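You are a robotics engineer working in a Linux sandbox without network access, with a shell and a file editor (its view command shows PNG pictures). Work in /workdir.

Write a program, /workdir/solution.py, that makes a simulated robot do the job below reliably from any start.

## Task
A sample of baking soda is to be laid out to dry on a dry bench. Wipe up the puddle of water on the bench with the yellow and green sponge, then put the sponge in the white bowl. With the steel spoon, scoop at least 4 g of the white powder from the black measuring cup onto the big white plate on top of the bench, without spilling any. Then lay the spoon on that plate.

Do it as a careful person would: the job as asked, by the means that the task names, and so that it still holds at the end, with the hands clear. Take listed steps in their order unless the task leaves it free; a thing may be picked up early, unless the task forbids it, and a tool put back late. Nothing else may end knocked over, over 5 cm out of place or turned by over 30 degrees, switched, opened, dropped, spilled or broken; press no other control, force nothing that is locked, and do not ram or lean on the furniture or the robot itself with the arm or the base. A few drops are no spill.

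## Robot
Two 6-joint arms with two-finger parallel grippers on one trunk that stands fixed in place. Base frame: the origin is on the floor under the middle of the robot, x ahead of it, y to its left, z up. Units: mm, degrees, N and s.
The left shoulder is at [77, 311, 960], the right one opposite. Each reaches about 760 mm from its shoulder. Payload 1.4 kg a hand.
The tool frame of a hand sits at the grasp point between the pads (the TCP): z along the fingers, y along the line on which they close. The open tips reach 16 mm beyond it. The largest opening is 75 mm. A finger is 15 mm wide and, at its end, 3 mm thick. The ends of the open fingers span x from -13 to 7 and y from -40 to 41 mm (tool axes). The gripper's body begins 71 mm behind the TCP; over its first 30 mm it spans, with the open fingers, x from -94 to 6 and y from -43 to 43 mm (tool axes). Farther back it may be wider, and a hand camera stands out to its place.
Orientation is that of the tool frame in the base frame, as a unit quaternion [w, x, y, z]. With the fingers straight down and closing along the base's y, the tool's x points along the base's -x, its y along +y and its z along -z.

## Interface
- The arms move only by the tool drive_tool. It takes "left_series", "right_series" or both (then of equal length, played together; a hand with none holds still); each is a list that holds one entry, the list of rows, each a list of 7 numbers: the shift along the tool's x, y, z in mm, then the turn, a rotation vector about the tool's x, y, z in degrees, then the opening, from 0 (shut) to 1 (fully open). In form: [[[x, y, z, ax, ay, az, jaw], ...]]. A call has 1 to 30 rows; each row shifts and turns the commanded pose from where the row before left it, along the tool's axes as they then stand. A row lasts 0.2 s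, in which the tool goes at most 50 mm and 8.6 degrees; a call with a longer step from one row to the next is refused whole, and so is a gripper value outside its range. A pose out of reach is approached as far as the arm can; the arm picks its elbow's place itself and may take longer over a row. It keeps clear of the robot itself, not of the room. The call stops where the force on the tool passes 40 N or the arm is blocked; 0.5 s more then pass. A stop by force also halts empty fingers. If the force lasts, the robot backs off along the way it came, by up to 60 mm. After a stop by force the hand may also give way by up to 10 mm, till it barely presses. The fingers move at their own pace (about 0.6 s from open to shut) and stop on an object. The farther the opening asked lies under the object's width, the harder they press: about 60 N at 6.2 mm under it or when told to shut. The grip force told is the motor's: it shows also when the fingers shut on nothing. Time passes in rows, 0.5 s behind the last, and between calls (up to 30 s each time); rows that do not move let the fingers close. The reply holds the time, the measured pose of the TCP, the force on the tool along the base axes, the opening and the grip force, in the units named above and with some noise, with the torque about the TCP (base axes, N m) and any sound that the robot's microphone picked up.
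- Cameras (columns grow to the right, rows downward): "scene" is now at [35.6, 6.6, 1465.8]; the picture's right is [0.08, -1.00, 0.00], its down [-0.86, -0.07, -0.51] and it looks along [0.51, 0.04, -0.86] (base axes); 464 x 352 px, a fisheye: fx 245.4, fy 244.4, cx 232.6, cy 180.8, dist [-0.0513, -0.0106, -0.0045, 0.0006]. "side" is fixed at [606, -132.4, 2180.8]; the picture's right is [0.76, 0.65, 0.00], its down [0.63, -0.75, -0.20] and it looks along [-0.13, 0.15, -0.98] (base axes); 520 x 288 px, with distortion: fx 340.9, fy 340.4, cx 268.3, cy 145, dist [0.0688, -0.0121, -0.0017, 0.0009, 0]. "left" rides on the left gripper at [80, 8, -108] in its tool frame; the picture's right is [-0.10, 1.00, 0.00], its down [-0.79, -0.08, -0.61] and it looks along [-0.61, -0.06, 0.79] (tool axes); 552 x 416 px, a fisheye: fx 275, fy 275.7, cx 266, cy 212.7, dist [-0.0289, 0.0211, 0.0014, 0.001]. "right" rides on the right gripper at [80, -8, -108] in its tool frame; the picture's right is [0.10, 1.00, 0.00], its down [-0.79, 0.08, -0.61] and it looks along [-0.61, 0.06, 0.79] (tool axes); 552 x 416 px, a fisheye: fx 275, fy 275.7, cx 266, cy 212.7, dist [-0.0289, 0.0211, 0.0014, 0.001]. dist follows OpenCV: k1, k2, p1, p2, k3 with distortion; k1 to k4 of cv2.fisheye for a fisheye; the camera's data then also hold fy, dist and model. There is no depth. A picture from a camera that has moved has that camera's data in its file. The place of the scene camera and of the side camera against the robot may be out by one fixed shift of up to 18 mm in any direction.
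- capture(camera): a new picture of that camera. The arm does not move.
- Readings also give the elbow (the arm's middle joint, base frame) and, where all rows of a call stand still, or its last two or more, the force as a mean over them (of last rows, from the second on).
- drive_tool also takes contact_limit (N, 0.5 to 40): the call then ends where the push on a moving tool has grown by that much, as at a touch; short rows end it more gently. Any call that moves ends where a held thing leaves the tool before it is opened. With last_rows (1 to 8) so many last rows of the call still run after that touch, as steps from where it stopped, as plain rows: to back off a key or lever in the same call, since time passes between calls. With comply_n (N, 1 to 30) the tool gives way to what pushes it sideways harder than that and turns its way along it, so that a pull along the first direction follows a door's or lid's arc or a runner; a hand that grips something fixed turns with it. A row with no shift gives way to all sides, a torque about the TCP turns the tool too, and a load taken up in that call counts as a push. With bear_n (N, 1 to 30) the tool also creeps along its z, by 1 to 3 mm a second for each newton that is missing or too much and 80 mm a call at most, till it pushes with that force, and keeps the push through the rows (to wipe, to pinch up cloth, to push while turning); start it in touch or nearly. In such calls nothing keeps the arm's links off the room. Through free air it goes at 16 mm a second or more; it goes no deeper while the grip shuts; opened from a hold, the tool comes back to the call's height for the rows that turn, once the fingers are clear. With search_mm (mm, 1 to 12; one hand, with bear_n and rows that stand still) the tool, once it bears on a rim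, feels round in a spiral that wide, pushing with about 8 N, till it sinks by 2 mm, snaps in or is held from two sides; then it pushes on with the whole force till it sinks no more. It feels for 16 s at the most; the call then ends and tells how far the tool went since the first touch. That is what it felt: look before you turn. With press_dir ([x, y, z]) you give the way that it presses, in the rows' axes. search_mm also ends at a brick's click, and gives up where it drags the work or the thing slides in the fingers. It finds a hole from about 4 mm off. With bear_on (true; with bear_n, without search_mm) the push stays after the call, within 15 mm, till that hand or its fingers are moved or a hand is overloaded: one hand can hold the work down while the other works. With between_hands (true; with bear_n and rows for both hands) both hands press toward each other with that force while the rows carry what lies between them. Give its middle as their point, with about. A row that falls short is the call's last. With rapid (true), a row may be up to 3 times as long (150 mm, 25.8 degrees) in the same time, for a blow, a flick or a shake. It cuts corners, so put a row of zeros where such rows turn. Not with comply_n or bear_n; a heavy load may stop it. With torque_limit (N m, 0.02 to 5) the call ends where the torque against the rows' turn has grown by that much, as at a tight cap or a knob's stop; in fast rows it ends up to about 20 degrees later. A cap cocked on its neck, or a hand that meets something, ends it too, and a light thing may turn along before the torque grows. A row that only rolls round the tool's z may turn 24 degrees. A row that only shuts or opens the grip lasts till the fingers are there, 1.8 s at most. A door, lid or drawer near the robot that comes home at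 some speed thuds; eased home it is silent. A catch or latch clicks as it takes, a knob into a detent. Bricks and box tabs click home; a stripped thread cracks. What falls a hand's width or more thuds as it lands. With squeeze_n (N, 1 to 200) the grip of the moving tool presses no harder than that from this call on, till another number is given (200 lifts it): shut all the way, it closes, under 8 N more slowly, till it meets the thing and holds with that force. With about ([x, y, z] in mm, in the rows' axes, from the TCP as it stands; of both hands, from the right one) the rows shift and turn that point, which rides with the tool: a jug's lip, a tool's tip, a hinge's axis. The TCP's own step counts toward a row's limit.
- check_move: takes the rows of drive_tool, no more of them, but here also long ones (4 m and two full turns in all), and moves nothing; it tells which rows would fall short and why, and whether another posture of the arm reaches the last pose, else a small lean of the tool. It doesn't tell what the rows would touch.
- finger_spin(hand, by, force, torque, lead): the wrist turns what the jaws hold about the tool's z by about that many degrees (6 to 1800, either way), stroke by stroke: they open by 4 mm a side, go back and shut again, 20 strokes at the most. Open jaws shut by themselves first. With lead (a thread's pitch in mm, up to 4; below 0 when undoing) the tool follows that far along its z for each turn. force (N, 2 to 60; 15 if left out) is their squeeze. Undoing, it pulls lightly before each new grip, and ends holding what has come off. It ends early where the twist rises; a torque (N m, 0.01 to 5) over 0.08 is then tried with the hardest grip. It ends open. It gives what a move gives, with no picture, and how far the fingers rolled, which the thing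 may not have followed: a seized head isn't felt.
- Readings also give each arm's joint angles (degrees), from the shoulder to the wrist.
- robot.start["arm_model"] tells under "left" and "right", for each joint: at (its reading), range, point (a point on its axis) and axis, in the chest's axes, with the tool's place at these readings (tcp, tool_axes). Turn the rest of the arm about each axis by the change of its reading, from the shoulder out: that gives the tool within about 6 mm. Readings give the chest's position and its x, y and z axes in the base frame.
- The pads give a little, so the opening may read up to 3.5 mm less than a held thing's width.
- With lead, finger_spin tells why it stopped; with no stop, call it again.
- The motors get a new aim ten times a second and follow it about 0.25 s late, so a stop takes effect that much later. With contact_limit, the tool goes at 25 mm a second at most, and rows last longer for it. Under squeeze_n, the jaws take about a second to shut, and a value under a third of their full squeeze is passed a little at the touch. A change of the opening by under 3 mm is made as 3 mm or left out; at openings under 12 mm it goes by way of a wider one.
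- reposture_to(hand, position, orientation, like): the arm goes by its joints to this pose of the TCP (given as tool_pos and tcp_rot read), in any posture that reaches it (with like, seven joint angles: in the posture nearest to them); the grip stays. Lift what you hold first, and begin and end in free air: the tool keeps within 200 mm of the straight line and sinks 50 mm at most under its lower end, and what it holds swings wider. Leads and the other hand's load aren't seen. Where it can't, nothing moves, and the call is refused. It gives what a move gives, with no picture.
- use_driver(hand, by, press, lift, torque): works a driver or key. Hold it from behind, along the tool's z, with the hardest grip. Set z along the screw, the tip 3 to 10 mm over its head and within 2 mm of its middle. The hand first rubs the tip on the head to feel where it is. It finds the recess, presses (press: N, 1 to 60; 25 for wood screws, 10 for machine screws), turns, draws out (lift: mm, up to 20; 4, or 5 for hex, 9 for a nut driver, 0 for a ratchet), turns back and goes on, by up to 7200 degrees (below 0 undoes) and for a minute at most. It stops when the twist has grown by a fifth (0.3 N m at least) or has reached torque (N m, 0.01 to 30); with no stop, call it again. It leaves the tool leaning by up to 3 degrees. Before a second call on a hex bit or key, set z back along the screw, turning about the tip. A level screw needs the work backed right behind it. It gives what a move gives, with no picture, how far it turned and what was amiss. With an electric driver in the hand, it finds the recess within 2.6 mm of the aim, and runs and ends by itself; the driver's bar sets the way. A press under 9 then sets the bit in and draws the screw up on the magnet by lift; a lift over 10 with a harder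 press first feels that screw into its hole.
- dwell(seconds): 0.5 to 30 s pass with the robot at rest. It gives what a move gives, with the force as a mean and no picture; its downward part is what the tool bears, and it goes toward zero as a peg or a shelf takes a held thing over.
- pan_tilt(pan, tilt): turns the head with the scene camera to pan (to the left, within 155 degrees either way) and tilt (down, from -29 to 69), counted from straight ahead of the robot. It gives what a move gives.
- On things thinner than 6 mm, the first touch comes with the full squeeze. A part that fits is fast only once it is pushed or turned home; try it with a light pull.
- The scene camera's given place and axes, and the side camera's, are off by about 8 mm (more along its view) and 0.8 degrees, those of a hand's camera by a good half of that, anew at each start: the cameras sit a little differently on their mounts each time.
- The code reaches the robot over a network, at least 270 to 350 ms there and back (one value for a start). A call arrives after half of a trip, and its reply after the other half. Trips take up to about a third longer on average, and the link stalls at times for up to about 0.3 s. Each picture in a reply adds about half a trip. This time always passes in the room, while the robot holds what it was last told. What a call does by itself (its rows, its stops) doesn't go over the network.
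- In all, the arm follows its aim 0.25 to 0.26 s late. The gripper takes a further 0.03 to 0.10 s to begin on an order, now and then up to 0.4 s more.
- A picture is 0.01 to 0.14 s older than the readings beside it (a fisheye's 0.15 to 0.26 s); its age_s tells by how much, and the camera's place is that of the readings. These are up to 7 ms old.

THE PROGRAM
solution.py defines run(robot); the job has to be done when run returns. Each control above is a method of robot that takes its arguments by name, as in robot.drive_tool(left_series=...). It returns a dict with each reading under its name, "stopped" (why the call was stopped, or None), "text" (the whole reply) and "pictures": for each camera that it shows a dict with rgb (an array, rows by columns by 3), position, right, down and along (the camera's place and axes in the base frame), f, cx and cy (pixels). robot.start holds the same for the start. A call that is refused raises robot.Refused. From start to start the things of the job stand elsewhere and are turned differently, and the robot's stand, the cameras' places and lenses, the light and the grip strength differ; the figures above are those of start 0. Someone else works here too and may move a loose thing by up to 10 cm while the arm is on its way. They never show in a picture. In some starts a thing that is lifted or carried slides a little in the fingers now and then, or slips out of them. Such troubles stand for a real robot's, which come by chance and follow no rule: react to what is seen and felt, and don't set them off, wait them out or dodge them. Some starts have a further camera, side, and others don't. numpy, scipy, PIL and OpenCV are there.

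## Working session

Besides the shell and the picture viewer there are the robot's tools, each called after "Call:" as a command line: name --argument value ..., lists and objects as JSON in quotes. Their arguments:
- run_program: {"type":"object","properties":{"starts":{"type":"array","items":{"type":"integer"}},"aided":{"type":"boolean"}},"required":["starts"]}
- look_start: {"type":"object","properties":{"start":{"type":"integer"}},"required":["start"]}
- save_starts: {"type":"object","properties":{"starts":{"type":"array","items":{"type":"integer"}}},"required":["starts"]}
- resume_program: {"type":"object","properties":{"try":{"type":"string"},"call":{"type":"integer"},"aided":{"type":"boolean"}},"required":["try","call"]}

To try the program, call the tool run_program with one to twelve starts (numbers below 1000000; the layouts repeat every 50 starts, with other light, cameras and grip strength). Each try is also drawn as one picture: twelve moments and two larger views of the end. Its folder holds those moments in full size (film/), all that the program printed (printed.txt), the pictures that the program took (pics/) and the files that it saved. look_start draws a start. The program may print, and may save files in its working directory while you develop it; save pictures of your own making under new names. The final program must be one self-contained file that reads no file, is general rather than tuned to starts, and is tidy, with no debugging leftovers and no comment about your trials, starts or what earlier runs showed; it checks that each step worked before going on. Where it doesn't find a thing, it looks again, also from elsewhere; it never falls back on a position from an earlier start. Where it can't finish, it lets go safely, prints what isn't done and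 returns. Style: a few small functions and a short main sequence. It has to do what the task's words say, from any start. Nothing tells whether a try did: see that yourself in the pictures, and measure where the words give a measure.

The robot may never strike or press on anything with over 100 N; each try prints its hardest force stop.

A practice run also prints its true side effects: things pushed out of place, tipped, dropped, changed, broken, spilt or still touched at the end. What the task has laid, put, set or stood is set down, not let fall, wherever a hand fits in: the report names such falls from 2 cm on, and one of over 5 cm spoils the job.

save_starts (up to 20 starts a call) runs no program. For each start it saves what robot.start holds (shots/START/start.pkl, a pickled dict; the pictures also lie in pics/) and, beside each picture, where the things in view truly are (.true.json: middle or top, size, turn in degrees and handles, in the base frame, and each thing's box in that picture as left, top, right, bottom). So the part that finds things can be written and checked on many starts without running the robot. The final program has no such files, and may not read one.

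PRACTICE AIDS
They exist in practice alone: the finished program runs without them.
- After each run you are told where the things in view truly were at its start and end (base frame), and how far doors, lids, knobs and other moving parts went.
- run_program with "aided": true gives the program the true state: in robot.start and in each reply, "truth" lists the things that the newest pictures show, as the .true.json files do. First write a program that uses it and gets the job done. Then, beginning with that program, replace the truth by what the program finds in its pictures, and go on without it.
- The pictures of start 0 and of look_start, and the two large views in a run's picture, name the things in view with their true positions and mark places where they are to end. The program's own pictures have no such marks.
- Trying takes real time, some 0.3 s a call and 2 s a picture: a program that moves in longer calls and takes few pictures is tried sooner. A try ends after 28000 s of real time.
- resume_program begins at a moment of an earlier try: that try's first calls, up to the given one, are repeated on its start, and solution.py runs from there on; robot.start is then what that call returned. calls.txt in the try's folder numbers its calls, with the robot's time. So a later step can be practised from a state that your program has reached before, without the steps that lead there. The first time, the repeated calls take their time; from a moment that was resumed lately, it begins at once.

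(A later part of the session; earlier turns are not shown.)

View /workdir/out/a.png

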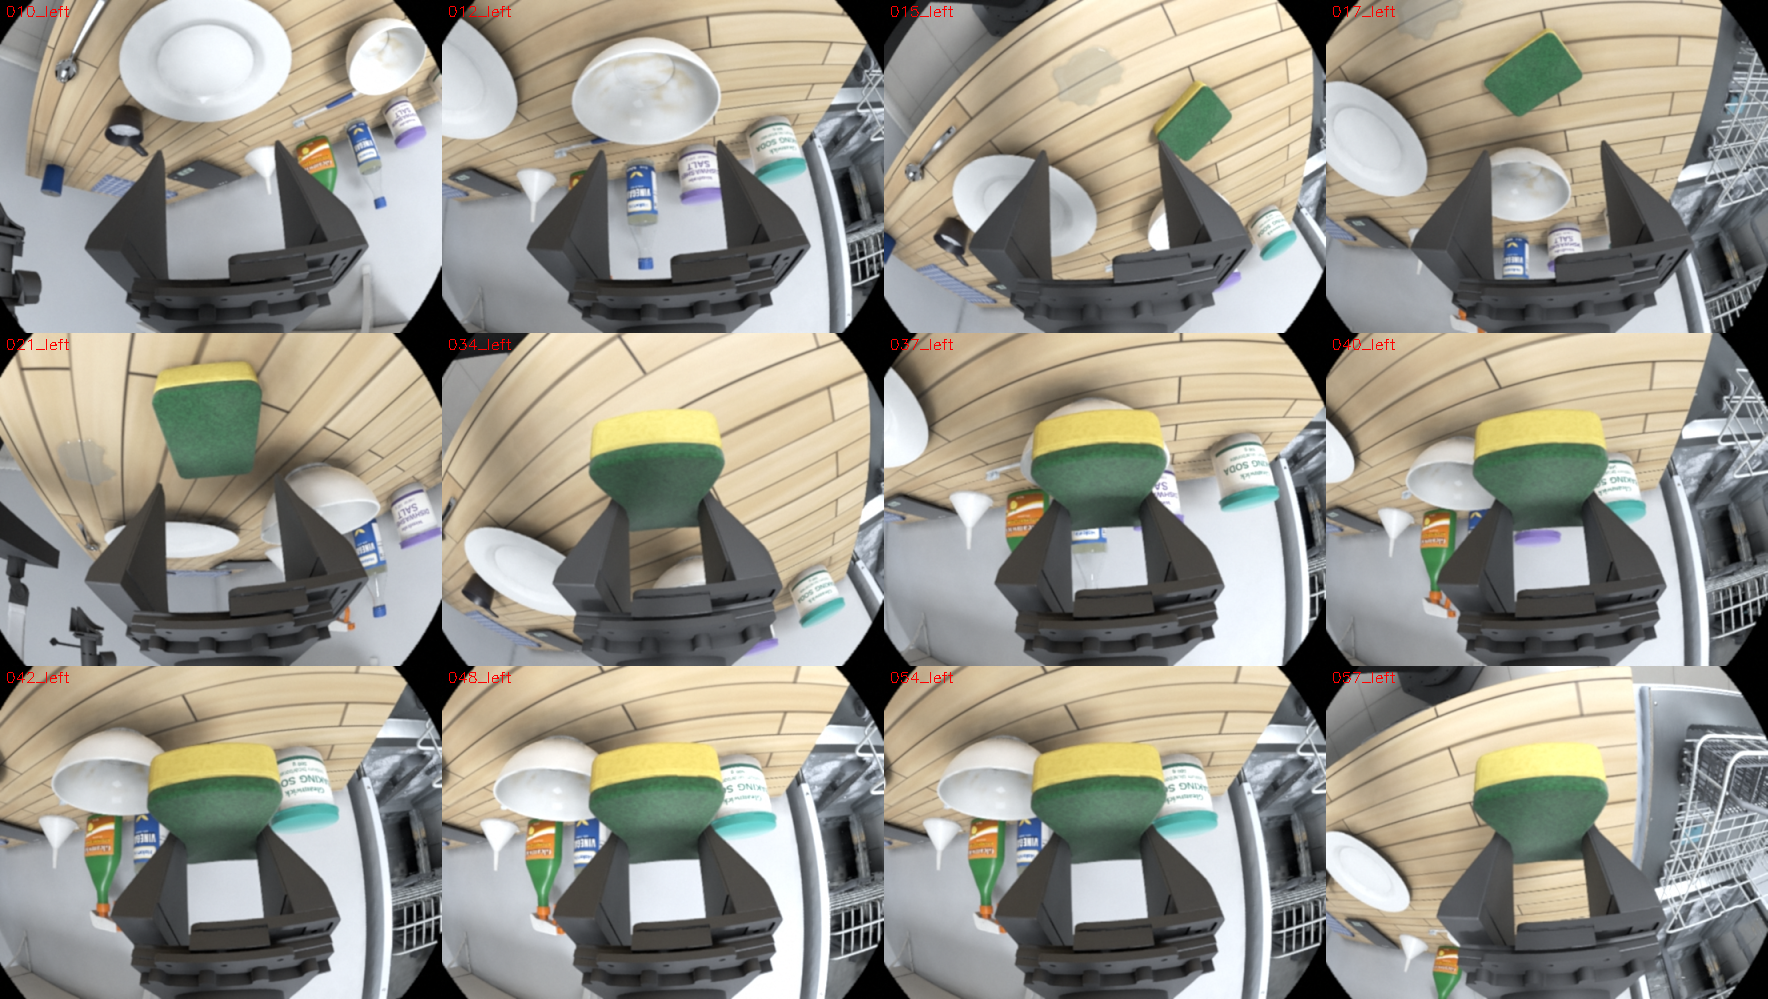

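```bash
cd /workdir && ls && ls dev parts && wc -l parts/* && cat parts/10_core.py
```

```text
__pycache__
dev
out
parts
pics
runs
shots
solution.py
start0
dev:
base.py
build.sh
cam.py
carve.py
clear.py
cupv.py
dbg.py
e1.py
e2.py
e3.py
e4.py
e5.py
gtv.py
kin.py
lib.py
loc.py
lsheet.py
main.py
mont.py
plan0.py
seam.py
sheet.py
sim.py
study.py
study2.py
study3.py
study4.py
study5.py
study6.py
summ.py
t1.py
t2.py
t3.py
tfind.py

parts:
10_core.py
20_find.py
30_arm.py
40_job.py
  202 parts/10_core.py
  161 parts/20_find.py
  181 parts/30_arm.py
  296 parts/40_job.py
  840 total
"""Wipe the puddle, put the sponge in the bowl, spoon powder onto the plate, lay the spoon there.

Lengths are in mm and angles in degrees, in the base frame. A pose is a 4 x 4 matrix.
"""
from itertools import product

import cv2
import numpy as np
from scipy import ndimage
from scipy.optimize import least_squares
from scipy.spatial.transform import Rotation

# Sizes of the furniture and of the things of the job.
BENCH, PLANK = 800.0, 42.86
PLATE_RIM, PLATE_RADIUS = BENCH + 24, 134.5
BOWL_RIM, BOWL_RADIUS = BENCH + 67, 74.0
CUP_RIM, CUP_RADIUS = BENCH + 54.5, 41.0
SPONGE_TOP, SPONGE_SIZE = BENCH + 31, (90.0, 60.0)
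OPEN_TIPS = np.array([[3.0, -39.0, 16.0], [3.0, 39.0, 16.0]])


class Trouble(Exception):
    """A step did not work and cannot be put right."""


class Slipped(Trouble):
    """The hand does not hold what it should."""


# ---------------------------------------------------------------- geometry

def shift(x=0.0, y=0.0, z=0.0):
    pose = np.eye(4)
    pose[:3, 3] = x, y, z
    return pose


def turn(x=0.0, y=0.0, z=0.0):
    pose = np.eye(4)
    pose[:3, :3] = cv2.Rodrigues(np.radians([x, y, z]))[0]
    return pose


def frame(position, axes):
    left, _, right = np.linalg.svd(np.transpose(axes))
    pose = shift(*position)
    pose[:3, :3] = left @ right
    return pose


def apply(pose, points):
    return np.asarray(points, float) @ pose[:3, :3].T + pose[:3, 3]


def step_between(start, end):
    """Shift and rotation vector from one pose to another, along the axes of the first."""
    step = np.linalg.inv(start) @ end
    return np.r_[step[:3, 3], Rotation.from_matrix(step[:3, :3]).as_rotvec(degrees=True)]


def heading_of(vector):
    return np.degrees(np.arctan2(vector[1], vector[0]))


def unit(heading):
    return np.array([np.cos(np.radians(heading)), np.sin(np.radians(heading))])


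def distance(pose, other):
    return np.linalg.norm(pose[:2, 3] - other[:2, 3])


def block(*spans):
    """Points that fill a box."""
    return np.array(list(product(*(np.linspace(low, high, int((high - low) / 15) + 2) for low, high in spans))))


def hand(x, y, z, heading, tilt=0.0):
    """A tool pose: fingers down, the camera's side toward heading, and the fingers tilted that way."""
    return shift(x, y, z) @ turn(z=heading) @ turn(x=180) @ turn(y=tilt)


# ---------------------------------------------------------------- pictures

class View:
    """A fisheye picture and the pose of its camera."""

    def __init__(self, picture):
        self.rgb = np.asarray(picture["rgb"], np.float32)
        self.pose = frame(picture["position"], [picture[k] for k in ("right", "down", "along")])
        self.focus = np.array([picture["f"], picture["fy"]])
        self.centre = np.array([picture["cx"], picture["cy"]])
        self.angles = np.linspace(0, 1.4, 1000)
        self.radii = self.angles * np.polyval([*picture["dist"][::-1], 1], self.angles ** 2)
        self.tones = tones(self)
        self.clear = (ndimage.maximum_filter(self.rgb.max(2), 3) > 9).astype(np.float32)
        self.clear = cv2.erode(self.clear, np.ones((5, 5)), borderValue=0)

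    def hide_fingers(self, tool, gap):
        """Leaves out of account what the hand itself covers."""
        tips = self.pixels(apply(tool, OPEN_TIPS * [1, (gap + 3) / 78, 1]))
        for tip, side in zip(tips[np.argsort(tips[:, 0])], (-1, 1)):
            cover = tip + np.array([[-7, -5], [7, -5], [125, 125], [-16, 125]]) * [side, 1]
            cv2.fillPoly(self.clear, [cover.astype(np.int32)], 0)
        self.clear[int(tips[:, 1].min()) + 115:] = 0

    def pixels(self, points):
        local = apply(np.linalg.inv(self.pose), points)
        side = np.linalg.norm(local[..., :2], axis=-1, keepdims=True) + 1e-9
        radius = np.interp(np.arctan2(side, local[..., 2:]), self.angles, self.radii)
        return local[..., :2] / side * radius * self.focus + self.centre

    def rays(self, pixels):
        """Directions through pixels, along the camera's axes."""
        flat = (np.asarray(pixels, float) - self.centre) / self.focus
        radius = np.linalg.norm(flat, axis=-1, keepdims=True) + 1e-9
        angle = np.interp(radius, self.radii, self.angles)
        return np.concatenate([flat / radius * np.sin(angle), np.cos(angle)], -1)

    def sample(self, points, image=None):
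        """The picture at a two-dimensional array of points; zero outside it."""
        at = self.pixels(points).astype(np.float32)
        return cv2.remap(self.rgb if image is None else image, at, None, cv2.INTER_LINEAR)


def hit_level(pose, rays, height):
    """Where the rays of a camera meet a level plane."""
    rays = rays @ pose[:3, :3].T
    return pose[:3, 3] + rays * ((height - pose[2, 3]) / rays[..., 2:])


def wood_mask(rgb):
    red, green, blue = np.log(cv2.GaussianBlur(rgb, (0, 0), 1) + 4).transpose(2, 0, 1)
    return (abs(red - blue - 0.5) < 0.36) & (abs(red - green - 0.18) < 0.17) & (red > np.log(45))


def seam_marks(view):
    """Rays through the dark lines in the bench top, and the normals of those lines' planes."""
    grey = np.log(view.rgb.mean(2) + 8)
    gx, gy, xx, xy, yy = (ndimage.gaussian_filter(grey, 1.1, order=order)
                          for order in ((0, 1), (1, 0), (0, 2), (1, 1), (2, 0)))
    strength = (xx + yy) / 2 + np.hypot((xx - yy) / 2, xy)
    angle = np.arctan2(2 * xy, xx - yy) / 2
    across = np.stack([np.cos(angle), np.sin(angle)], -1)
    offset = -(gx * across[..., 0] + gy * across[..., 1]) / np.maximum(strength, 1e-6)
    row, col = np.nonzero((strength > 0.02) & (abs(offset) < 0.55))
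    across = across[row, col]
    at = np.c_[col, row] + across * offset[row, col, None]
    rays = view.rays(at)
    keep = rays @ view.pose[2, :3] < -0.4
    for side in (-4, 4):
        keep &= ndimage.map_coordinates(wood_mask(view.rgb), (at + side * across).T[::-1], order=0)
    normals = np.cross(rays, view.rays(at + across[:, ::-1] * [-1, 1]))[keep]
    return rays[keep], normals / np.linalg.norm(normals, axis=1, keepdims=True)


def pose_from_seams(view):
    """The camera's true turn, height and place across the planks; None if too few seams show."""
    rays, normals = seam_marks(view)
    if len(rays) < 400:
        return None
    pose = view.pose.copy()
    for width in (0.2, 0.12, 0.08, 0.06, 0.05):
        now = normals @ pose[:3, :3].T
        lengthwise = abs(now[:, 0]) > abs(now[:, 1])
        lines = np.eye(3)[lengthwise.astype(int)]
        miss, slope = (now * lines).sum(1), np.cross(now, lines)
        weighted = slope.T / (1 + (miss / width) ** 2) ** 2
        change = np.linalg.solve(weighted @ slope + 0.3 * np.eye(3), -weighted @ miss)
        pose[:3, :3] = turn(*np.degrees(change))[:3, :3] @ pose[:3, :3]
    rays = rays[lengthwise & (abs(miss) < 0.12)]

    def varied(change):
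        return shift(*pose[:3, 3]) @ shift(change[0], 0, change[1]) @ turn(*change[2:]) @ shift(*-pose[:3, 3]) @ pose

    def phases(change):
        return np.exp(2j * np.pi * hit_level(varied(change), rays, BENCH)[:, 0] / PLANK)

    best = max(([0, rise, 0, pitch, 0] for rise in range(-27, 28, 3) for pitch in range(-2, 3)),
               key=lambda change: abs(phases(change).sum()))
    best[0] = -np.angle(phases(best).sum()) * PLANK / (2 * np.pi)
    blur = (rays @ pose[2, :3]) ** -2 * (pose[2, 3] - BENCH) / view.focus[0]
    for width in (2.0, 0.6):
        fit = least_squares(lambda change: np.angle(phases(change)) * PLANK / (2 * np.pi) / blur,
                            best, loss="cauchy", f_scale=width, max_nfev=15)
        best = fit.x
    return varied(best) if len(rays) > 300 and np.mean(abs(fit.fun) < 1) > 0.7 else None


def fingertip_rays(views, tool):
    """Rays to the two open fingertips, which stay dark in every picture; None if they blend in."""
    grey = cv2.GaussianBlur(np.max([view.rgb.mean(2) for view in views], 0), (0, 0), 0.7)
    tips = []
    for col, row in views[-1].pixels(apply(tool, OPEN_TIPS)).astype(int):
        patch = cv2.resize(grey[row - 28:row + 36, col - 28:col + 28], None, fx=4, fy=4)
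        dark, bright = np.percentile(patch, [3, 70])
        labels = ndimage.label(patch < dark + 0.4 * (bright - dark))[0]
        rows, cols = np.nonzero(labels == np.bincount(labels[-1], minlength=2)[1:].argmax() + 1)
        if bright < 1.5 * dark or len(rows) == 0 or rows.min() < 8:
            return None
        tips.append(np.array([cols[rows < rows.min() + 6].mean(), rows.min()]) / 4 + [col - 28.4, row - 28.4])
    return views[-1].rays(tips) if 120 < np.linalg.norm(tips[0] - tips[1]) < 175 else None
```

```bash
cd /workdir && cat parts/20_find.py parts/30_arm.py
```

```text
# ---------------------------------------------------------------- finding things

def ring(radius, height):
    return np.array([[*radius * unit(angle), height] for angle in range(0, 360, 5)])


def mirrored(half):
    """A closed outline with evenly spaced points, from its left half."""
    whole = np.vstack([half[::-1], np.array(half) * [1, -1, 1], half[-1:]])
    way = np.r_[0, np.cumsum(np.linalg.norm(np.diff(whole, axis=0), axis=1))]
    return np.transpose([np.interp(np.arange(0, way[-1] - 1, 3.0), way, column) for column in whole.T])


# Each thing: its outline over its foot, the tone that sets it off, and the headings to try.
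THINGS = {
    "plate": (ring(PLATE_RADIUS, PLATE_RIM - BENCH), "white", [0]),
    "bowl": (ring(BOWL_RADIUS, BOWL_RIM - BENCH), "white", [0]),
    "cup": (mirrored([*ring(CUP_RADIUS, CUP_RIM - BENCH)[36:2:-1], [90, 9.5, 53], [96, 6, 53], [97, 0, 53]]),
            "black", range(0, 360, 10)),
    "sponge": (mirrored([[-46, 0, 31], [-46, 27, 31], [-41, 32, 31], [41, 32, 31], [46, 27, 31], [46, 0, 31]]),
               "green", range(0, 180, 10)),
    "spoon": (mirrored([[-157.5, 0, 1.5], [-156, 3.7, 1.5], [-152, 5.8, 1.5], [-123, 5.8, 3], [-99, 5, 7],
                        [-75, 3.6, 11], [-51, 2.5, 15], [-40, 2.6, 16], [-32, 3.5, 14], [-27, 7.5, 13],
                        [-21, 13, 12], [-15, 16.7, 11], [-9, 18.7, 11], [-3, 19.5, 11], [3, 19.3, 11],
                        [9, 18.2, 12], [15, 16.2, 12], [21, 13.2, 13], [27, 8.4, 13], [30.5, 3.6, 14],
                        [31.3, 0, 14]]), "pale", range(0, 360, 4)),
}


def ramp(values, low, high):
    return np.clip((values - low) / (high - low), 0, 1).astype(np.float32)


def tones(view):
    """How much each pixel is of each tone, judged against the wood so that the light does not matter."""
    logs = np.log(cv2.GaussianBlur(view.rgb, (0, 0), 0.6) + 6)
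    wood = wood_mask(view.rgb)
    red, green, blue = (logs - np.median(logs[wood] if wood.any() else logs[0], 0)).transpose(2, 0, 1)
    pale = ramp(blue - red, 0.08, 0.34)
    return {"pale": pale, "warmth": red - blue, "light": green,
            "white": pale * ramp(green, -0.6, -0.3),
            "black": (pale + ramp(-green, 0.45, 0.9) * ramp(blue - red, 0.0, 0.25)) / 2,
            "green": ramp(green - red, 0.15, 0.55) * ramp(green - blue, -0.2, 0.0),
            "yellow": ramp(green - blue, 0.25, 0.55) * ramp(red - green, -0.3, -0.15)}


def grid(centre, half, height, pitch):
    """Points of a level square, to be sampled as a picture whose columns run along x."""
    steps = np.arange(-half, half + pitch / 2, pitch)
    return np.stack(np.broadcast_arrays(centre[0] + steps, centre[1] + steps[:, None], float(height)), -1)


def search(view, thing, near, reach):
    """The pose on the bench at which a thing's outline best sets its tone off, and how well (0 to 1).

    Of two places that fit alike, it takes the one closer to near."""
    outline, tone, headings = THINGS[thing]
    pitch = 2.0 if reach < 200 else 3.0
    size = int((np.linalg.norm(outline[:, :2], axis=1).max() + 12) / pitch)
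    points = grid(near, reach + size * pitch, BENCH + outline[:, 2].mean(), pitch)
    seen = view.sample(points, view.clear)
    plan = body = view.sample(points, view.tones[tone]) * seen
    if thing == "spoon":
        body = cv2.morphologyEx(plan, cv2.MORPH_TOPHAT, np.ones((int(46 / pitch) | 1,) * 2))
    centres = points[size:-size, size:-size, :2]
    remoteness = np.linalg.norm(centres - near, axis=-1) / 2500

    def mean_under(image, band, least):
        total, shown = (cv2.matchTemplate(each, band.astype(np.float32), cv2.TM_CCORR) for each in (image, seen))
        return total / np.maximum(shown, least * band.sum())

    found = []
    for heading in headings:
        shape = np.zeros((2 * size + 1,) * 2, np.uint8)
        corners = (apply(turn(z=heading), outline)[:, :2] / pitch + size) * 16
        cv2.fillPoly(shape, [corners.round().astype(np.int32)], 1, shift=4)
        inside = (shape > 0) & (ndimage.distance_transform_edt(shape) * pitch < 20)
        outside = (shape == 0) & (ndimage.distance_transform_edt(1 - shape) * pitch < 12)
        ahead = apply(turn(z=-heading), grid((0, 0), size * pitch, 0, pitch))[..., 0] > -30
        parts = ((ahead, 1), (~ahead, 1.5)) if thing == "spoon" else ((True, 1),)
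        score = np.min([weight * (mean_under(body, inside & part, 0.45) - mean_under(plan, outside & part, 0.01))
                        for part, weight in parts], 0)
        at = np.unravel_index((score - remoteness).argmax(), score.shape)
        found.append((score[at] - remoteness[at], score[at], shift(*centres[at], BENCH) @ turn(z=heading)))
    return max(found, key=lambda each: each[0])[1:]


def fit_outline(view, thing, placed, spread, widths=(7, 4, 2.5)):
    """Varies placed(values), within about spread, till the thing's outline lies on edges of its tone.

    Gives the pose and the share of the outline in view that then lies on an edge."""
    outline, tone, _ = THINGS[thing]
    values, share = np.zeros(len(spread)), 0.0
    for width in widths:
        at = view.pixels(apply(placed(values), outline))
        along = np.roll(at, -1, 0) - np.roll(at, 1, 0)
        outward = along[:, ::-1] * [1, -1] / (np.linalg.norm(along, axis=1, keepdims=True) + 1e-9)
        outward *= np.sign(((at - at.mean(0)) * outward).sum())
        steps = np.arange(-width - 1.5, width + 1.6, 0.25)
        probes = (at[:, None] + outward[:, None] * steps[:, None]).astype(np.float32)
        seen = cv2.remap(view.clear, probes, None, cv2.INTER_LINEAR).min(1) > 0.9
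        profile = ndimage.gaussian_filter1d(cv2.remap(view.tones[tone], probes, None, cv2.INTER_LINEAR), 2, axis=1)
        fall = profile[:, :-12] - profile[:, 12:]
        found = seen & (fall.max(1) > 0.3)
        if found.sum() < 12:
            return placed(values), 0.0
        peak = ramp(fall / np.maximum(fall.max(1, keepdims=True), 0.01), 0.8, 1)[found]
        edges = at[found] + outward[found] * (peak @ steps[6:-6] / peak.sum(1))[:, None]

        def misses(values):
            gaps = (view.pixels(apply(placed(values), outline[found])) - edges) * outward[found]
            return np.r_[gaps.sum(1), values / spread]

        fit = least_squares(misses, values, loss="cauchy", f_scale=width / 4, max_nfev=20)
        values, share = fit.x, (abs(fit.fun[:found.sum()]) < 1.5).sum() / seen.sum()
    return placed(values), share


def find(view, thing, near, reach=140):
    """A thing's pose on the bench within reach of a place; None if it does not show."""
    score, rough = search(view, thing, near[:2, 3], reach)
    pose, share = fit_outline(view, thing, lambda v: rough @ shift(v[0], v[1]) @ turn(z=v[2]), [20, 20, 20])
    return pose if score > 0.3 and share > 0.5 else None


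def spoon_in_hand(view, tool, held):
    """The spoon's pose in the tool's frame, after it may have slid or tipped; None if it does not show clearly."""
    def placed(start):
        return lambda v: tool @ shift(*v[:3]) @ turn(*v[3:]) @ start

    fits = [fit_outline(view, "spoon", placed(turn(y=-pitch) @ held @ shift(slide)), [8, 1.5, 3, 1.5, 8, 1.5],
                        (12, 7, 4, 2.5)) for pitch, slide in product((0, 12, -12, 24), (0, 12, -12))]
    pose, share = max(fits, key=lambda fit: round(fit[1] * 20))
    return np.linalg.inv(tool) @ pose if share > 0.72 else None


def wetness(view, near, reach):
    """Points of the bench and how much greyer each is than the same plank to both sides; NaN where hidden."""
    points = grid(near[:2, 3], reach, BENCH, 2.0)
    warmth, light = (view.sample(points, view.tones[tone]) for tone in ("warmth", "light"))
    bare = (view.sample(points, view.clear) > 0.9) & (abs(warmth) < 0.24) & (light > -0.7)
    bare = ndimage.binary_erosion(ndimage.binary_closing(bare), iterations=4)
    smooth = ndimage.gaussian_filter(warmth * bare, 1.5) / np.maximum(ndimage.gaussian_filter(1.0 * bare, 1.5), 0.01)
    dry = ndimage.grey_closing(np.where(bare, smooth, -1), (65, 1))
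    return points, np.where(bare, dry - smooth, np.nan)


def find_puddle(view, near, reach):
    """The points of the bench that the puddle covers: a broad wet patch with dry wood round it; else None."""
    points, wet = wetness(view, near, reach)
    radii = np.linalg.norm(grid((0, 0), 70, 0, 2.0), axis=-1)
    core, around = (cv2.filter2D(np.nan_to_num(wet, nan=hidden).clip(0, 0.12), -1, band / band.sum())
                    for band, hidden in ((radii < 24, 0.0), (abs(radii - 60) < 10, 0.1)))
    middle = np.unravel_index((core - around).argmax(), core.shape)
    if (core - around)[middle] < 0.02:
        return None
    patches = ndimage.label(ndimage.binary_opening(wet > 0.45 * core[middle], iterations=2))[0]
    inner = patches[np.linalg.norm(points - points[middle], axis=-1) < 24]
    return points[np.isin(patches, inner[inner > 0]) & (np.linalg.norm(points - points[middle], axis=-1) < 90)]


# ---------------------------------------------------------------- arms

class Arm:
    """An arm that learns from its camera how far its readings are off, and moves by true poses."""

    JOINTS = [0, 1, 3, 4, 5, 6]
    FRICTION = np.array([0.25, 0.58, 0.42, 0.22, 0.35, 0.33])  # how far each joint trails its aim
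    # Expected size of each error: six joint zeros, the height, the seams' place, the camera's mount.
    SPREAD = np.array([1, 1, 1, 3, 3, 3, 8, 1000, 4, 4, 8, 0.5, 0.5, 0.5])

    def __init__(self, robot, side):
        self.robot, self.side, self.reply = robot, side, robot.start
        model = robot.start["arm_model"][side]
        chest = shift(*robot.start["chest position"])
        self.rest, self.limits, self.axes, points = (
            np.array(model[key], float)[self.JOINTS] for key in ("at", "range", "axis", "point"))
        self.points = apply(chest, points)
        self.rest_tool = chest @ frame(model["tcp"], model["tool_axes"])
        self.errors = np.zeros(len(self.SPREAD))
        self.sightings, self.open_views, self.tips = [], [], None
        self.aim, self.jaw, self.lead = self.read_pose(), 1.0, np.zeros(6)
        self.held, self.held_width = None, 0.0  # the pose of what it holds, in the tool's frame

    def read(self, name):
        return np.array(self.reply[f"{self.side}_{name}"], float)

    def joints(self):
        return self.read("joint angles")[self.JOINTS]

    def read_pose(self):
        return frame(self.read("tool_pos"), Rotation.from_quat(np.roll(self.read("tcp_rot"), -1)).as_matrix().T)

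    def links(self, joints):
        """How each link has moved from its place at the start."""
        links = [np.eye(4)]
        for point, axis, angle in zip(self.points, self.axes, joints - self.rest):
            move = turn(*axis * angle)
            move[:3, 3] = point - move[:3, :3] @ point
            links.append(links[-1] @ move)
        return np.array(links[1:])

    def tool_at(self, joints):
        return self.links(joints)[-1] @ self.rest_tool

    def correction(self, joints, errors):
        """Takes a read pose at these joint readings to the true pose."""
        return shift(z=errors[6]) @ self.links(joints + errors[:6])[-1] @ np.linalg.inv(self.links(joints)[-1])

    def pose(self):
        return self.correction(self.joints(), self.errors) @ self.read_pose()

    def bearing(self, pose):
        """The heading from the shoulder to a place."""
        return heading_of(pose[:2, 3] - self.points[0, :2])

    def solve(self, pose, margin=1.5):
        """Joint readings that put the tool truly at a pose; None if it is out of reach."""
        roll = (self.bearing(pose) - heading_of(pose[:2, 1]) - 90) % 360 - 180
        joints = np.array([self.bearing(pose), 40, 100, 60, 90, np.clip(roll, -110, 110)])
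        before = np.inf
        for _ in range(40):
            links = self.links(joints + self.errors[:6])
            tool = shift(z=self.errors[6]) @ links[-1] @ self.rest_tool
            twist = cv2.Rodrigues(pose[:3, :3] @ tool[:3, :3].T)[0].ravel()
            miss = np.r_[pose[:3, 3] - tool[:3, 3], 200 * twist]
            if np.linalg.norm(miss) < 0.1:
                return joints
            if abs(np.linalg.norm(miss) / before - 1) < 0.03:
                break
            before = np.linalg.norm(miss)
            axes = np.einsum("nij,nj->ni", links[:, :3, :3], self.axes)
            points = np.einsum("nij,nj->ni", links[:, :3, :3], self.points) + links[:, :3, 3]
            slope = np.c_[np.cross(axes, tool[:3, 3] - points), 200 * axes]
            change = np.degrees(np.linalg.solve(slope @ slope.T + 50 * np.eye(6), slope @ miss))
            joints = np.clip(joints + change * min(1, 25 / abs(change).max()), *(self.limits + [margin, -margin]).T)
        return None

    def leaned(self, pose, angle, pivot):
        """A tool pose swung about a place so that the fingers point farther away from the shoulder."""
        about = shift(*pivot[:3, 3]) @ turn(z=self.bearing(pivot))
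        return about @ turn(y=-angle) @ np.linalg.inv(about) @ pose

    def within_reach(self, pose, pivot=None):
        """A tool pose, leaned no more than the arm needs to reach it."""
        for angle in range(0, 66, 5):
            leaned = self.leaned(pose, angle, pose if pivot is None else pivot)
            if self.solve(leaned, margin=4) is not None:
                return leaned
        raise Trouble(f"the {self.side} arm cannot reach {pose[:3, 3].round()}")

    def camera_pose(self, joints, given, errors):
        return self.correction(joints, errors) @ given @ shift(*errors[8:11]) @ turn(*errors[11:])

    def misfit(self, errors):
        misses = [errors / self.SPREAD]
        for joints, given, seen in self.sightings:
            camera = self.camera_pose(joints, given, errors)
            gap = camera[:3, 3] - seen[:3, 3]
            across = (gap[0] + errors[7] + PLANK / 2) % PLANK - PLANK / 2
            misses += [[across / 0.7, gap[2] / 0.7], step_between(camera, seen)[3:] / 0.2]
        if self.tips is not None:
            mount, rays = self.tips
            tips = apply(np.linalg.inv(mount @ shift(*errors[8:11]) @ turn(*errors[11:])), OPEN_TIPS)
            misses.append(np.cross(tips, rays).ravel() / 0.4)
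        return np.concatenate(misses)

    def look(self):
        """A picture with its true camera pose; each one also improves the arm's calibration."""
        view = View(self.robot.capture(camera=self.side)["pictures"][self.side])
        joints, given = self.joints(), view.pose
        if self.read("finger_gap") > 74 and len(self.open_views) < 5:
            self.open_views.append(view)
            rays = fingertip_rays(self.open_views, self.read_pose())
            if rays is not None:
                self.tips = np.linalg.inv(self.read_pose()) @ given, rays
        view.pose = self.camera_pose(joints, given, self.errors)
        seen = pose_from_seams(view)
        if seen is not None:
            if not self.sightings:
                self.errors[7] = seen[0, 3] - given[0, 3]
            self.sightings = self.sightings[:6] + self.sightings[6:][-8:] + [(joints, given, seen)]
            self.errors = least_squares(self.misfit, self.errors, loss="soft_l1", f_scale=2,
                                        x_scale=np.minimum(self.SPREAD, 8), max_nfev=12).x
            view.pose = self.camera_pose(joints, given, self.errors)
        view.seen = seen
        view.hide_fingers(self.pose(), self.read("finger_gap"))
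        return view

    def drive(self, aims, **options):
        """Sends one row for each aim, which is a pose as the arm reads it."""
        for first in range(0, len(aims), 30):
            part = aims[first:first + 30]
            rows = [[*map(float, step_between(a, b)), self.jaw] for a, b in zip([self.aim] + part, part)]
            self.reply = self.robot.drive_tool(**{f"{self.side}_series": [rows]}, **options)
            self.aim = self.read_pose() if self.reply["stopped"] else part[-1]
            if self.held is not None and self.read("finger_gap") < 0.4 * self.held_width:
                raise Slipped(f"the {self.side} hand lost what it held")
            if self.reply["stopped"]:
                raise Slipped(f"the {self.side} arm was stopped: {self.reply['stopped']}")

    def follow(self, poses, speed=34.0):
        """Moves through true poses at up to speed mm a row, easing in and out."""
        knots = [self.joints()] + [self.solve(pose, margin=0.5) for pose in poses]
        if any(joints is None for joints in knots):
            raise Trouble(f"the {self.side} arm cannot reach {poses[-1][:3, 3].round()}")
        fine = np.vstack([np.linspace(a, b, 8, endpoint=False) for a, b in zip(knots, knots[1:])] + [knots[-1]])
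        tools = [self.tool_at(joints) for joints in fine]
        steps = np.array([step_between(a, b) for a, b in zip(tools, tools[1:])])
        lengths = np.maximum(np.linalg.norm(steps[:, :3], axis=1), 6 * np.linalg.norm(steps[:, 3:], axis=1))
        way = np.r_[0, np.cumsum(lengths + 1e-6)]
        count = int(way[-1] / speed) + 3
        pace = np.cumsum(np.minimum(np.minimum(np.arange(1, count + 1), np.arange(count, 0, -1)), 3))
        path = np.transpose([np.interp(np.r_[0, pace] / pace[-1] * way[-1], way, column) for column in fine.T])
        aims = []
        for before, joints in zip(path, path[1:]):
            self.lead = np.clip(self.lead + 3 * (joints - before), -self.FRICTION, self.FRICTION)
            aims.append(self.tool_at(joints + self.lead))
        self.drive(aims)
        miss = path[-1] - self.joints()
        if abs(miss).max() < 2:
            self.aim = self.tool_at(path[-1] + self.lead - 0.4 * miss)

    def travel(self, goal, height=BENCH + 95, speed=34.0):
        """Rises above the things on the bench, moves over and comes down to a pose."""
        start = self.pose()
        if distance(start, goal) < 25 and abs(step_between(start, goal)[3:]).max() < 25:
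            return self.follow([goal], speed)
        raised = [shift(z=height - pose[2, 3]) @ pose for pose in (start, goal) if pose[2, 3] < height]
        self.follow([*map(self.within_reach, raised), goal], speed)

    def grip(self, opening, **options):
        """Sets the opening and waits till the fingers rest."""
        self.jaw = opening / 75
        for _ in range(4):
            before = self.read("finger_gap")
            self.drive([self.aim] * 4, **options)
            if min(abs(self.read("finger_gap") - gap) for gap in (before, opening)) < 1:
                break
        return float(self.read("finger_gap"))
```

```bash
cd /workdir && cat parts/40_job.py
```

```text
# ---------------------------------------------------------------- the job

# The room that the hand takes up, in the tool's frame: fingertips, fingers, body, camera and wrist.
HAND = np.vstack([block((-13, 7), (-20, 20), (0, 14)), block((-45, 6), (-35, 35), (-35, -30)),
                  block((-94, 6), (-43, 43), (-101, -71)), block((62, 98), (-26, 26), (-126, -90)),
                  block((-90, 0), (-45, 45), (-200, -120))])
# The room that things take up, as upright cylinders: place along the thing's x, radius and top.
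CYLINDERS = {"plate": [(0, PLATE_RADIUS, PLATE_RIM)], "bowl": [(0, BOWL_RADIUS, BOWL_RIM)],
             "cup": [(0, CUP_RADIUS, CUP_RIM), (52, 12, CUP_RIM), (70, 12, CUP_RIM), (86, 12, CUP_RIM)]}
# How each tool is gripped: opening on the way down, squeeze in N, and the least and most it then measures.
GRIPS = {"sponge": (75, 9, 25, 68), "spoon": (34, 200, 3.5, 16)}
SPOON_TIP = shift(31.3, 0, 14)
# Ways of the spoon's tip: out from the shoulder, ahead of the thing's middle, above the bench, and its pitch.
SCOOPING = [(0, 12, 74, 30), (0, 6, 52, 48), (0, 3, 30, 58), (0, 8, 19, 53), (0, 18, 14, 44), (0, 27, 16, 36),
            (0, 29, 24, 29), (0, 29, 34, 22), (0, 29, 46, 16), (0, 28, 60, 10), (0, 26, 76, 3), (0, 22, 96, -6)]
TIPPING = [(-15, 10, 96, -6), (0, 0, 62, 10), (15, 0, 38, 27), (24, 0, 26, 44), (24, 0, 23, 58), (24, 0, 22, 71),
           (24, 0, 22, 83)]
LAYING = [(-22, 70, 75, 9), (-22, 70, 17, 9)]
LEAST_GRAMS = 4.0


def grasps(arm, thing, place):
    """Tool poses that grasp a thing, each with how little it is liked."""
    if thing == "sponge":
        for lean, tilt, flip in product((0, 7, 14, 21, 28), (-28, -14, 0, 14), (0, 180)):
            yield 2 * lean + tilt / 2, arm.leaned(place @ hand(0, 0, 26, flip, tilt), lean, place @ shift(z=26))
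    else:
        for tilt, twist, flip in product((30, 20, 10, 0, -10, -25), (0, -5, 5, -10, 10), (0, 180)):
            yield abs(twist) * 3 + abs(tilt - 26) + flip, place @ hand(-80, 0, 17 + tilt / 15, flip + twist, tilt)


def sponge_at(arm, place):
    """The tool pose that holds the sponge flat on a place, with the camera toward that place's x."""
    return place @ hand(0, 0, 26, 0, np.degrees(np.arcsin(arm.held[0, 2])))


def spoon_at(arm, tip, lean=0):
    """The tool pose that puts the tip of the held spoon at a pose."""
    return arm.leaned(tip @ np.linalg.inv(arm.held @ SPOON_TIP), lean, tip)


class Job:
    """The two arms, the places where things were last seen, and the steps of the job."""

    def __init__(self, robot):
        self.robot, self.places = robot, {}
        self.arms = [Arm(robot, "left"), Arm(robot, "right")]

    # ------------------------------------------------------------ looking

    def park(self, arm):
        arm.travel(hand(250, 1.42 * arm.points[0, 1], BENCH + 200, 180))

    def survey(self, things, pan=0):
        """Notes roughly where the head's camera sees things, with the hands out of its way."""
        for arm in self.arms:
            if arm.held is None:
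                self.park(arm)
        self.robot.pan_tilt(pan=pan, tilt=55)
        view = View(self.robot.capture(camera="scene")["pictures"]["scene"])
        for thing in things:
            if thing == "puddle":
                wet = find_puddle(view, shift(400), 450)
                score, pose = (0, None) if wet is None else (1, shift(*wet.mean(0)))
            else:
                score, pose = search(view, thing, (350, 0), 480)
            if score > 0.15:
                self.places[thing] = pose

    def leads(self, arm, thing):
        """Places to look for a thing: where it was, where the head sees it now, then all over the bench."""
        for pan in (None, 0, np.sign(arm.points[0, 1]) * 25):
            if pan is not None:
                self.survey([thing], float(pan))
            if thing in self.places:
                yield self.places.pop(thing)
        for y, x in product(arm.points[0, 1] * np.array([0.9, 0.3, 1.4, -0.2]), (340, 520)):
            yield shift(x, y, BENCH)

    def look_at(self, arm, place, away=130):
        """A picture from above a place, past the fingers and what they hold."""
        aside = 0 if arm.held is None else 115 * np.sign(arm.points[0, 1])
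        above = hand(*place[:2, 3], BENCH + 20, arm.bearing(place) + 180) @ shift(-18, aside, -away)
        arm.travel(arm.within_reach(above, shift(*place[:2, 3], BENCH + 20)))
        return arm.look()

    def locate(self, arm, thing):
        """Finds a thing with an arm's own camera, so that the arm's errors cancel out."""
        for place in self.leads(arm, thing):
            for _ in range(3):
                before, view = place, self.look_at(arm, place, 240 if thing == "plate" else 140)
                if thing == "puddle":
                    self.puddle = find_puddle(view, place, 200)
                    place = None if self.puddle is None else shift(*self.puddle.mean(0))
                else:
                    place = find(view, thing, place)
                if place is None:
                    break
                if distance(place, before) < 45:
                    self.places[thing] = place
                    return
        raise Trouble(f"the {thing} is nowhere to be seen")

    def approach(self, arm, thing, plan, speed=34.0, slack=6):
        """Goes to the first pose of a plan and looks; plans anew till the thing is where it was expected."""
        for _ in range(6):
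            arm.travel(plan()[0], speed=speed)
            before, place = self.places[thing], find(arm.look(), thing, self.places[thing])
            if place is None:
                self.locate(arm, thing)
                continue
            self.places[thing] = place
            if distance(place, before) < slack:
                return plan()
        raise Trouble(f"the {thing} does not stay in one place")

    # ------------------------------------------------------------ planning

    def clearance(self, points, apart_from=None):
        """How near points come to the crockery."""
        gaps = [np.inf]
        for thing in CYLINDERS.keys() & self.places.keys() - {apart_from}:
            for along, radius, top in CYLINDERS[thing]:
                across = np.linalg.norm(points[:, :2] - apply(self.places[thing], [along, 0, 0])[:2], axis=1)
                gaps.append(np.hypot(np.maximum(across - radius, 0), np.maximum(points[:, 2] - top, 0)).min())
        return min(gaps)

    def strain(self, arm, pose, inside=None):
        """Zero for a tool pose with room to spare, more for a tight one, infinite for one that cannot be."""
        room = self.clearance(apply(pose, HAND), inside)
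        return max(14 - room, 0) ** 2 / 3 if room > 2 and arm.solve(pose, margin=3) is not None else np.inf

    def plan_grasp(self, arm, thing):
        """The pose above a thing and the pose that grasps it."""
        place = self.places[thing]
        cost, grasp = min(((cost + self.strain(arm, grasp), grasp) for cost, grasp in grasps(arm, thing, place)),
                          key=lambda each: each[0])
        if cost == np.inf:
            raise Trouble(f"the {arm.side} arm has no way to grasp the {thing}")
        return arm.within_reach(shift(z=48) @ grasp), grasp

    def plan_bowl(self, arm):
        bowl = self.places["bowl"]
        goal = arm.within_reach(sponge_at(arm, shift(*bowl[:2, 3], BENCH + 27) @ turn(z=arm.bearing(bowl) + 180)))
        return arm.within_reach(shift(z=70) @ goal), goal

    def plan_spoon(self, arm, thing, way):
        """Tool poses that take the spoon's tip along a way over a round thing.

        The spoon's heading and lean are free: they are chosen for reach and room, and to change little."""
        place = shift(*self.places[thing][:3, 3]) @ turn(z=arm.bearing(self.places[thing]))
        options = np.array(list(product(range(52, 141, 7), range(0, 31, 5))))
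        changes = ((options[:, None] - options) ** 2).sum(-1) / (5 if thing == "cup" else 40)
        costs, paths = abs(options[:, 0] - 85) / 10, [[]] * len(options)
        for out, ahead, height, pitch in way:
            poses = [spoon_at(arm, place @ shift(out) @ turn(z=heading) @ shift(ahead, 0, height) @ turn(y=pitch), lean)
                     for heading, lean in options]
            paths = [paths[before] + [pose] for before, pose in zip((costs + changes).argmin(1), poses)]
            costs = (costs + changes).min(1) + options[:, 1] ** 2 / (10 if pitch < 15 else 40)
            costs += [self.strain(arm, pose, "plate" if thing == "plate" else None) for pose in poses]
        if costs.min() == np.inf:
            raise Trouble(f"the {arm.side} arm has no way to take the spoon to the {thing}")
        return paths[costs.argmin()]

    # ------------------------------------------------------------ steps

    def pick_up(self, arm, thing):
        opening, squeeze, least, most = GRIPS[thing]
        self.locate(arm, thing)
        arm.grip(opening)
        above, grasp = self.approach(arm, thing, lambda: self.plan_grasp(arm, thing))
        arm.follow([arm.within_reach(shift(z=22) @ grasp), grasp], 12)
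        width = arm.grip(0, squeeze_n=squeeze)
        if not least < width < most:
            raise Slipped(f"the fingers missed the {thing}")
        grasp = np.linalg.inv(self.places[thing]) @ arm.pose()  # the pads have squared the thing up
        grasp = hand(grasp[0, 3], 0, grasp[2, 3], 180 * (grasp[0, 0] < 0), np.degrees(np.arcsin(grasp[2, 0])))
        arm.held, arm.held_width = np.linalg.inv(grasp), width
        arm.follow([above], 12)

    def let_go(self, arm, opening):
        arm.held = None
        arm.grip(opening, squeeze_n=200)
        arm.follow([arm.within_reach(shift(z=65) @ arm.pose())], 15)

    def wipe(self, arm):
        """Strokes along the planks, over the puddle and a little beyond, till the bench looks dry."""
        low, high = self.puddle.min(0), self.puddle.max(0)
        lanes = np.linspace(low[0] + 24, max(high[0] - 24, low[0] + 25), int((high[0] - low[0]) / 50) + 1)
        sponge = block((-48, 48), (-33, 33), (0, 30))
        for depth in (5, 6, 7, 8):
            path = []
            for number, x in enumerate([*lanes, *lanes[::-1]]):
                places = [shift(x, y, BENCH - depth) @ turn(z=180) for y in np.arange(low[1] - 25, high[1] + 35, 10)]
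                places = [place for place in places if self.clearance(apply(place, sponge)) > 10]
                path += [sponge_at(arm, place) for place in (places if number % 2 else places[::-1])]
            if not path:
                break
            arm.travel(shift(z=25) @ path[0], BENCH + 70)
            arm.follow(path, 12)
            arm.follow([shift(z=30) @ path[-1]], 12)
            if self.is_dry(self.look_at(arm, self.places["puddle"], 70)):
                return
        raise Trouble("the bench is still wet")

    def is_dry(self, view):
        points, wet = wetness(view, self.places["puddle"], 130)
        near = np.all((points >= self.puddle.min(0) - 10) & (points <= self.puddle.max(0) + 10), -1)
        print("dry?", np.mean(np.isnan(wet[near])), np.nanpercentile(wet[near], [50, 90, 98, 100]) * 100)
        return np.mean(wet[near] < 0.04) > 0.9

    def put_in_bowl(self, arm):
        above, goal = self.approach(arm, "bowl", lambda: self.plan_bowl(arm), slack=10)
        arm.follow([above, goal], 10)
        self.let_go(arm, 70)
        view = self.look_at(arm, self.places["bowl"])
        green = view.sample(grid(self.places["bowl"][:2, 3], 30, BENCH + 55, 3), view.tones["green"]).mean()
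        print("green", green)
        if green < 0.3:
            raise Trouble("the sponge is not in the bowl")

    def sight_cup(self, arm):
        """Looks at the cup and at the spoon in the fingers, which shows only against bare wood."""
        for _ in range(3):
            cup = self.places["cup"]
            over = shift(*cup[:3, 3]) @ turn(z=arm.bearing(cup) + 82)
            spots = [over @ shift(*90 * unit(angle), 0) for angle in (90, -90, 55, -55)]
            for spot in sorted(spots, key=lambda spot: -min(self.clearance(spot[None, :3, 3]), 40)):
                arm.travel(arm.within_reach(spoon_at(arm, spot @ shift(10, 0, 95))))
                view = arm.look()
                held, place = spoon_in_hand(view, arm.pose(), arm.held), find(view, "cup", cup)
                if held is not None:
                    print("held", step_between(arm.held @ SPOON_TIP, held @ SPOON_TIP))
                    arm.held = held
                    break
            else:
                raise Trouble("the spoon does not sit right in the fingers")
            if place is None:
                self.locate(arm, "cup")
                continue
            self.places["cup"] = place
            if distance(place, cup) < 12:
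                return
        raise Trouble("the cup does not stay in one place")

    def spoon_powder(self, arm):
        self.sight_cup(arm)
        path = self.plan_spoon(arm, "cup", SCOOPING)
        arm.follow([path[0]], 20)
        arm.follow(path[1:], 8)
        arm.look()
        path = self.approach(arm, "plate", lambda: self.plan_spoon(arm, "plate", TIPPING), speed=12, slack=20)
        arm.follow(path[1:], 10)
        arm.look()
        arm.follow(path[-2::-1], 20)
        arm.look()

    def lay_spoon(self, arm):
        above, goal = self.approach(arm, "plate", lambda: self.plan_spoon(arm, "plate", LAYING), slack=10)
        arm.follow([goal], 8)
        arm.look()
        self.let_go(arm, 26)
        arm.grip(75)
        self.look_at(arm, self.places["plate"], 140)

    def with_tool(self, arm, thing, steps):
        """Does steps with a tool in hand, and picks it up again if it slips out."""
        for _ in range(5):
            try:
                self.pick_up(arm, thing)
                while steps:
                    steps[0](arm)
                    steps.pop(0)
                return
            except Slipped as slip:
                print(f"trying again, as {slip}")
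                self.let_go(arm, GRIPS[thing][0])
        raise Trouble(f"the {thing} keeps slipping")


def run(robot):
    job = Job(robot)
    left, right = job.arms
    for arm in job.arms:
        arm.look()
    job.survey([*THINGS, "puddle"])
    for thing in ("plate", "bowl", "puddle"):
        job.locate(left, thing)
    job.with_tool(left, "sponge", [job.wipe, job.put_in_bowl])
    job.park(left)
    for thing in ("plate", "cup"):
        job.locate(right, thing)
    job.with_tool(right, "spoon", [job.spoon_powder, job.lay_spoon])
    job.park(right)
```

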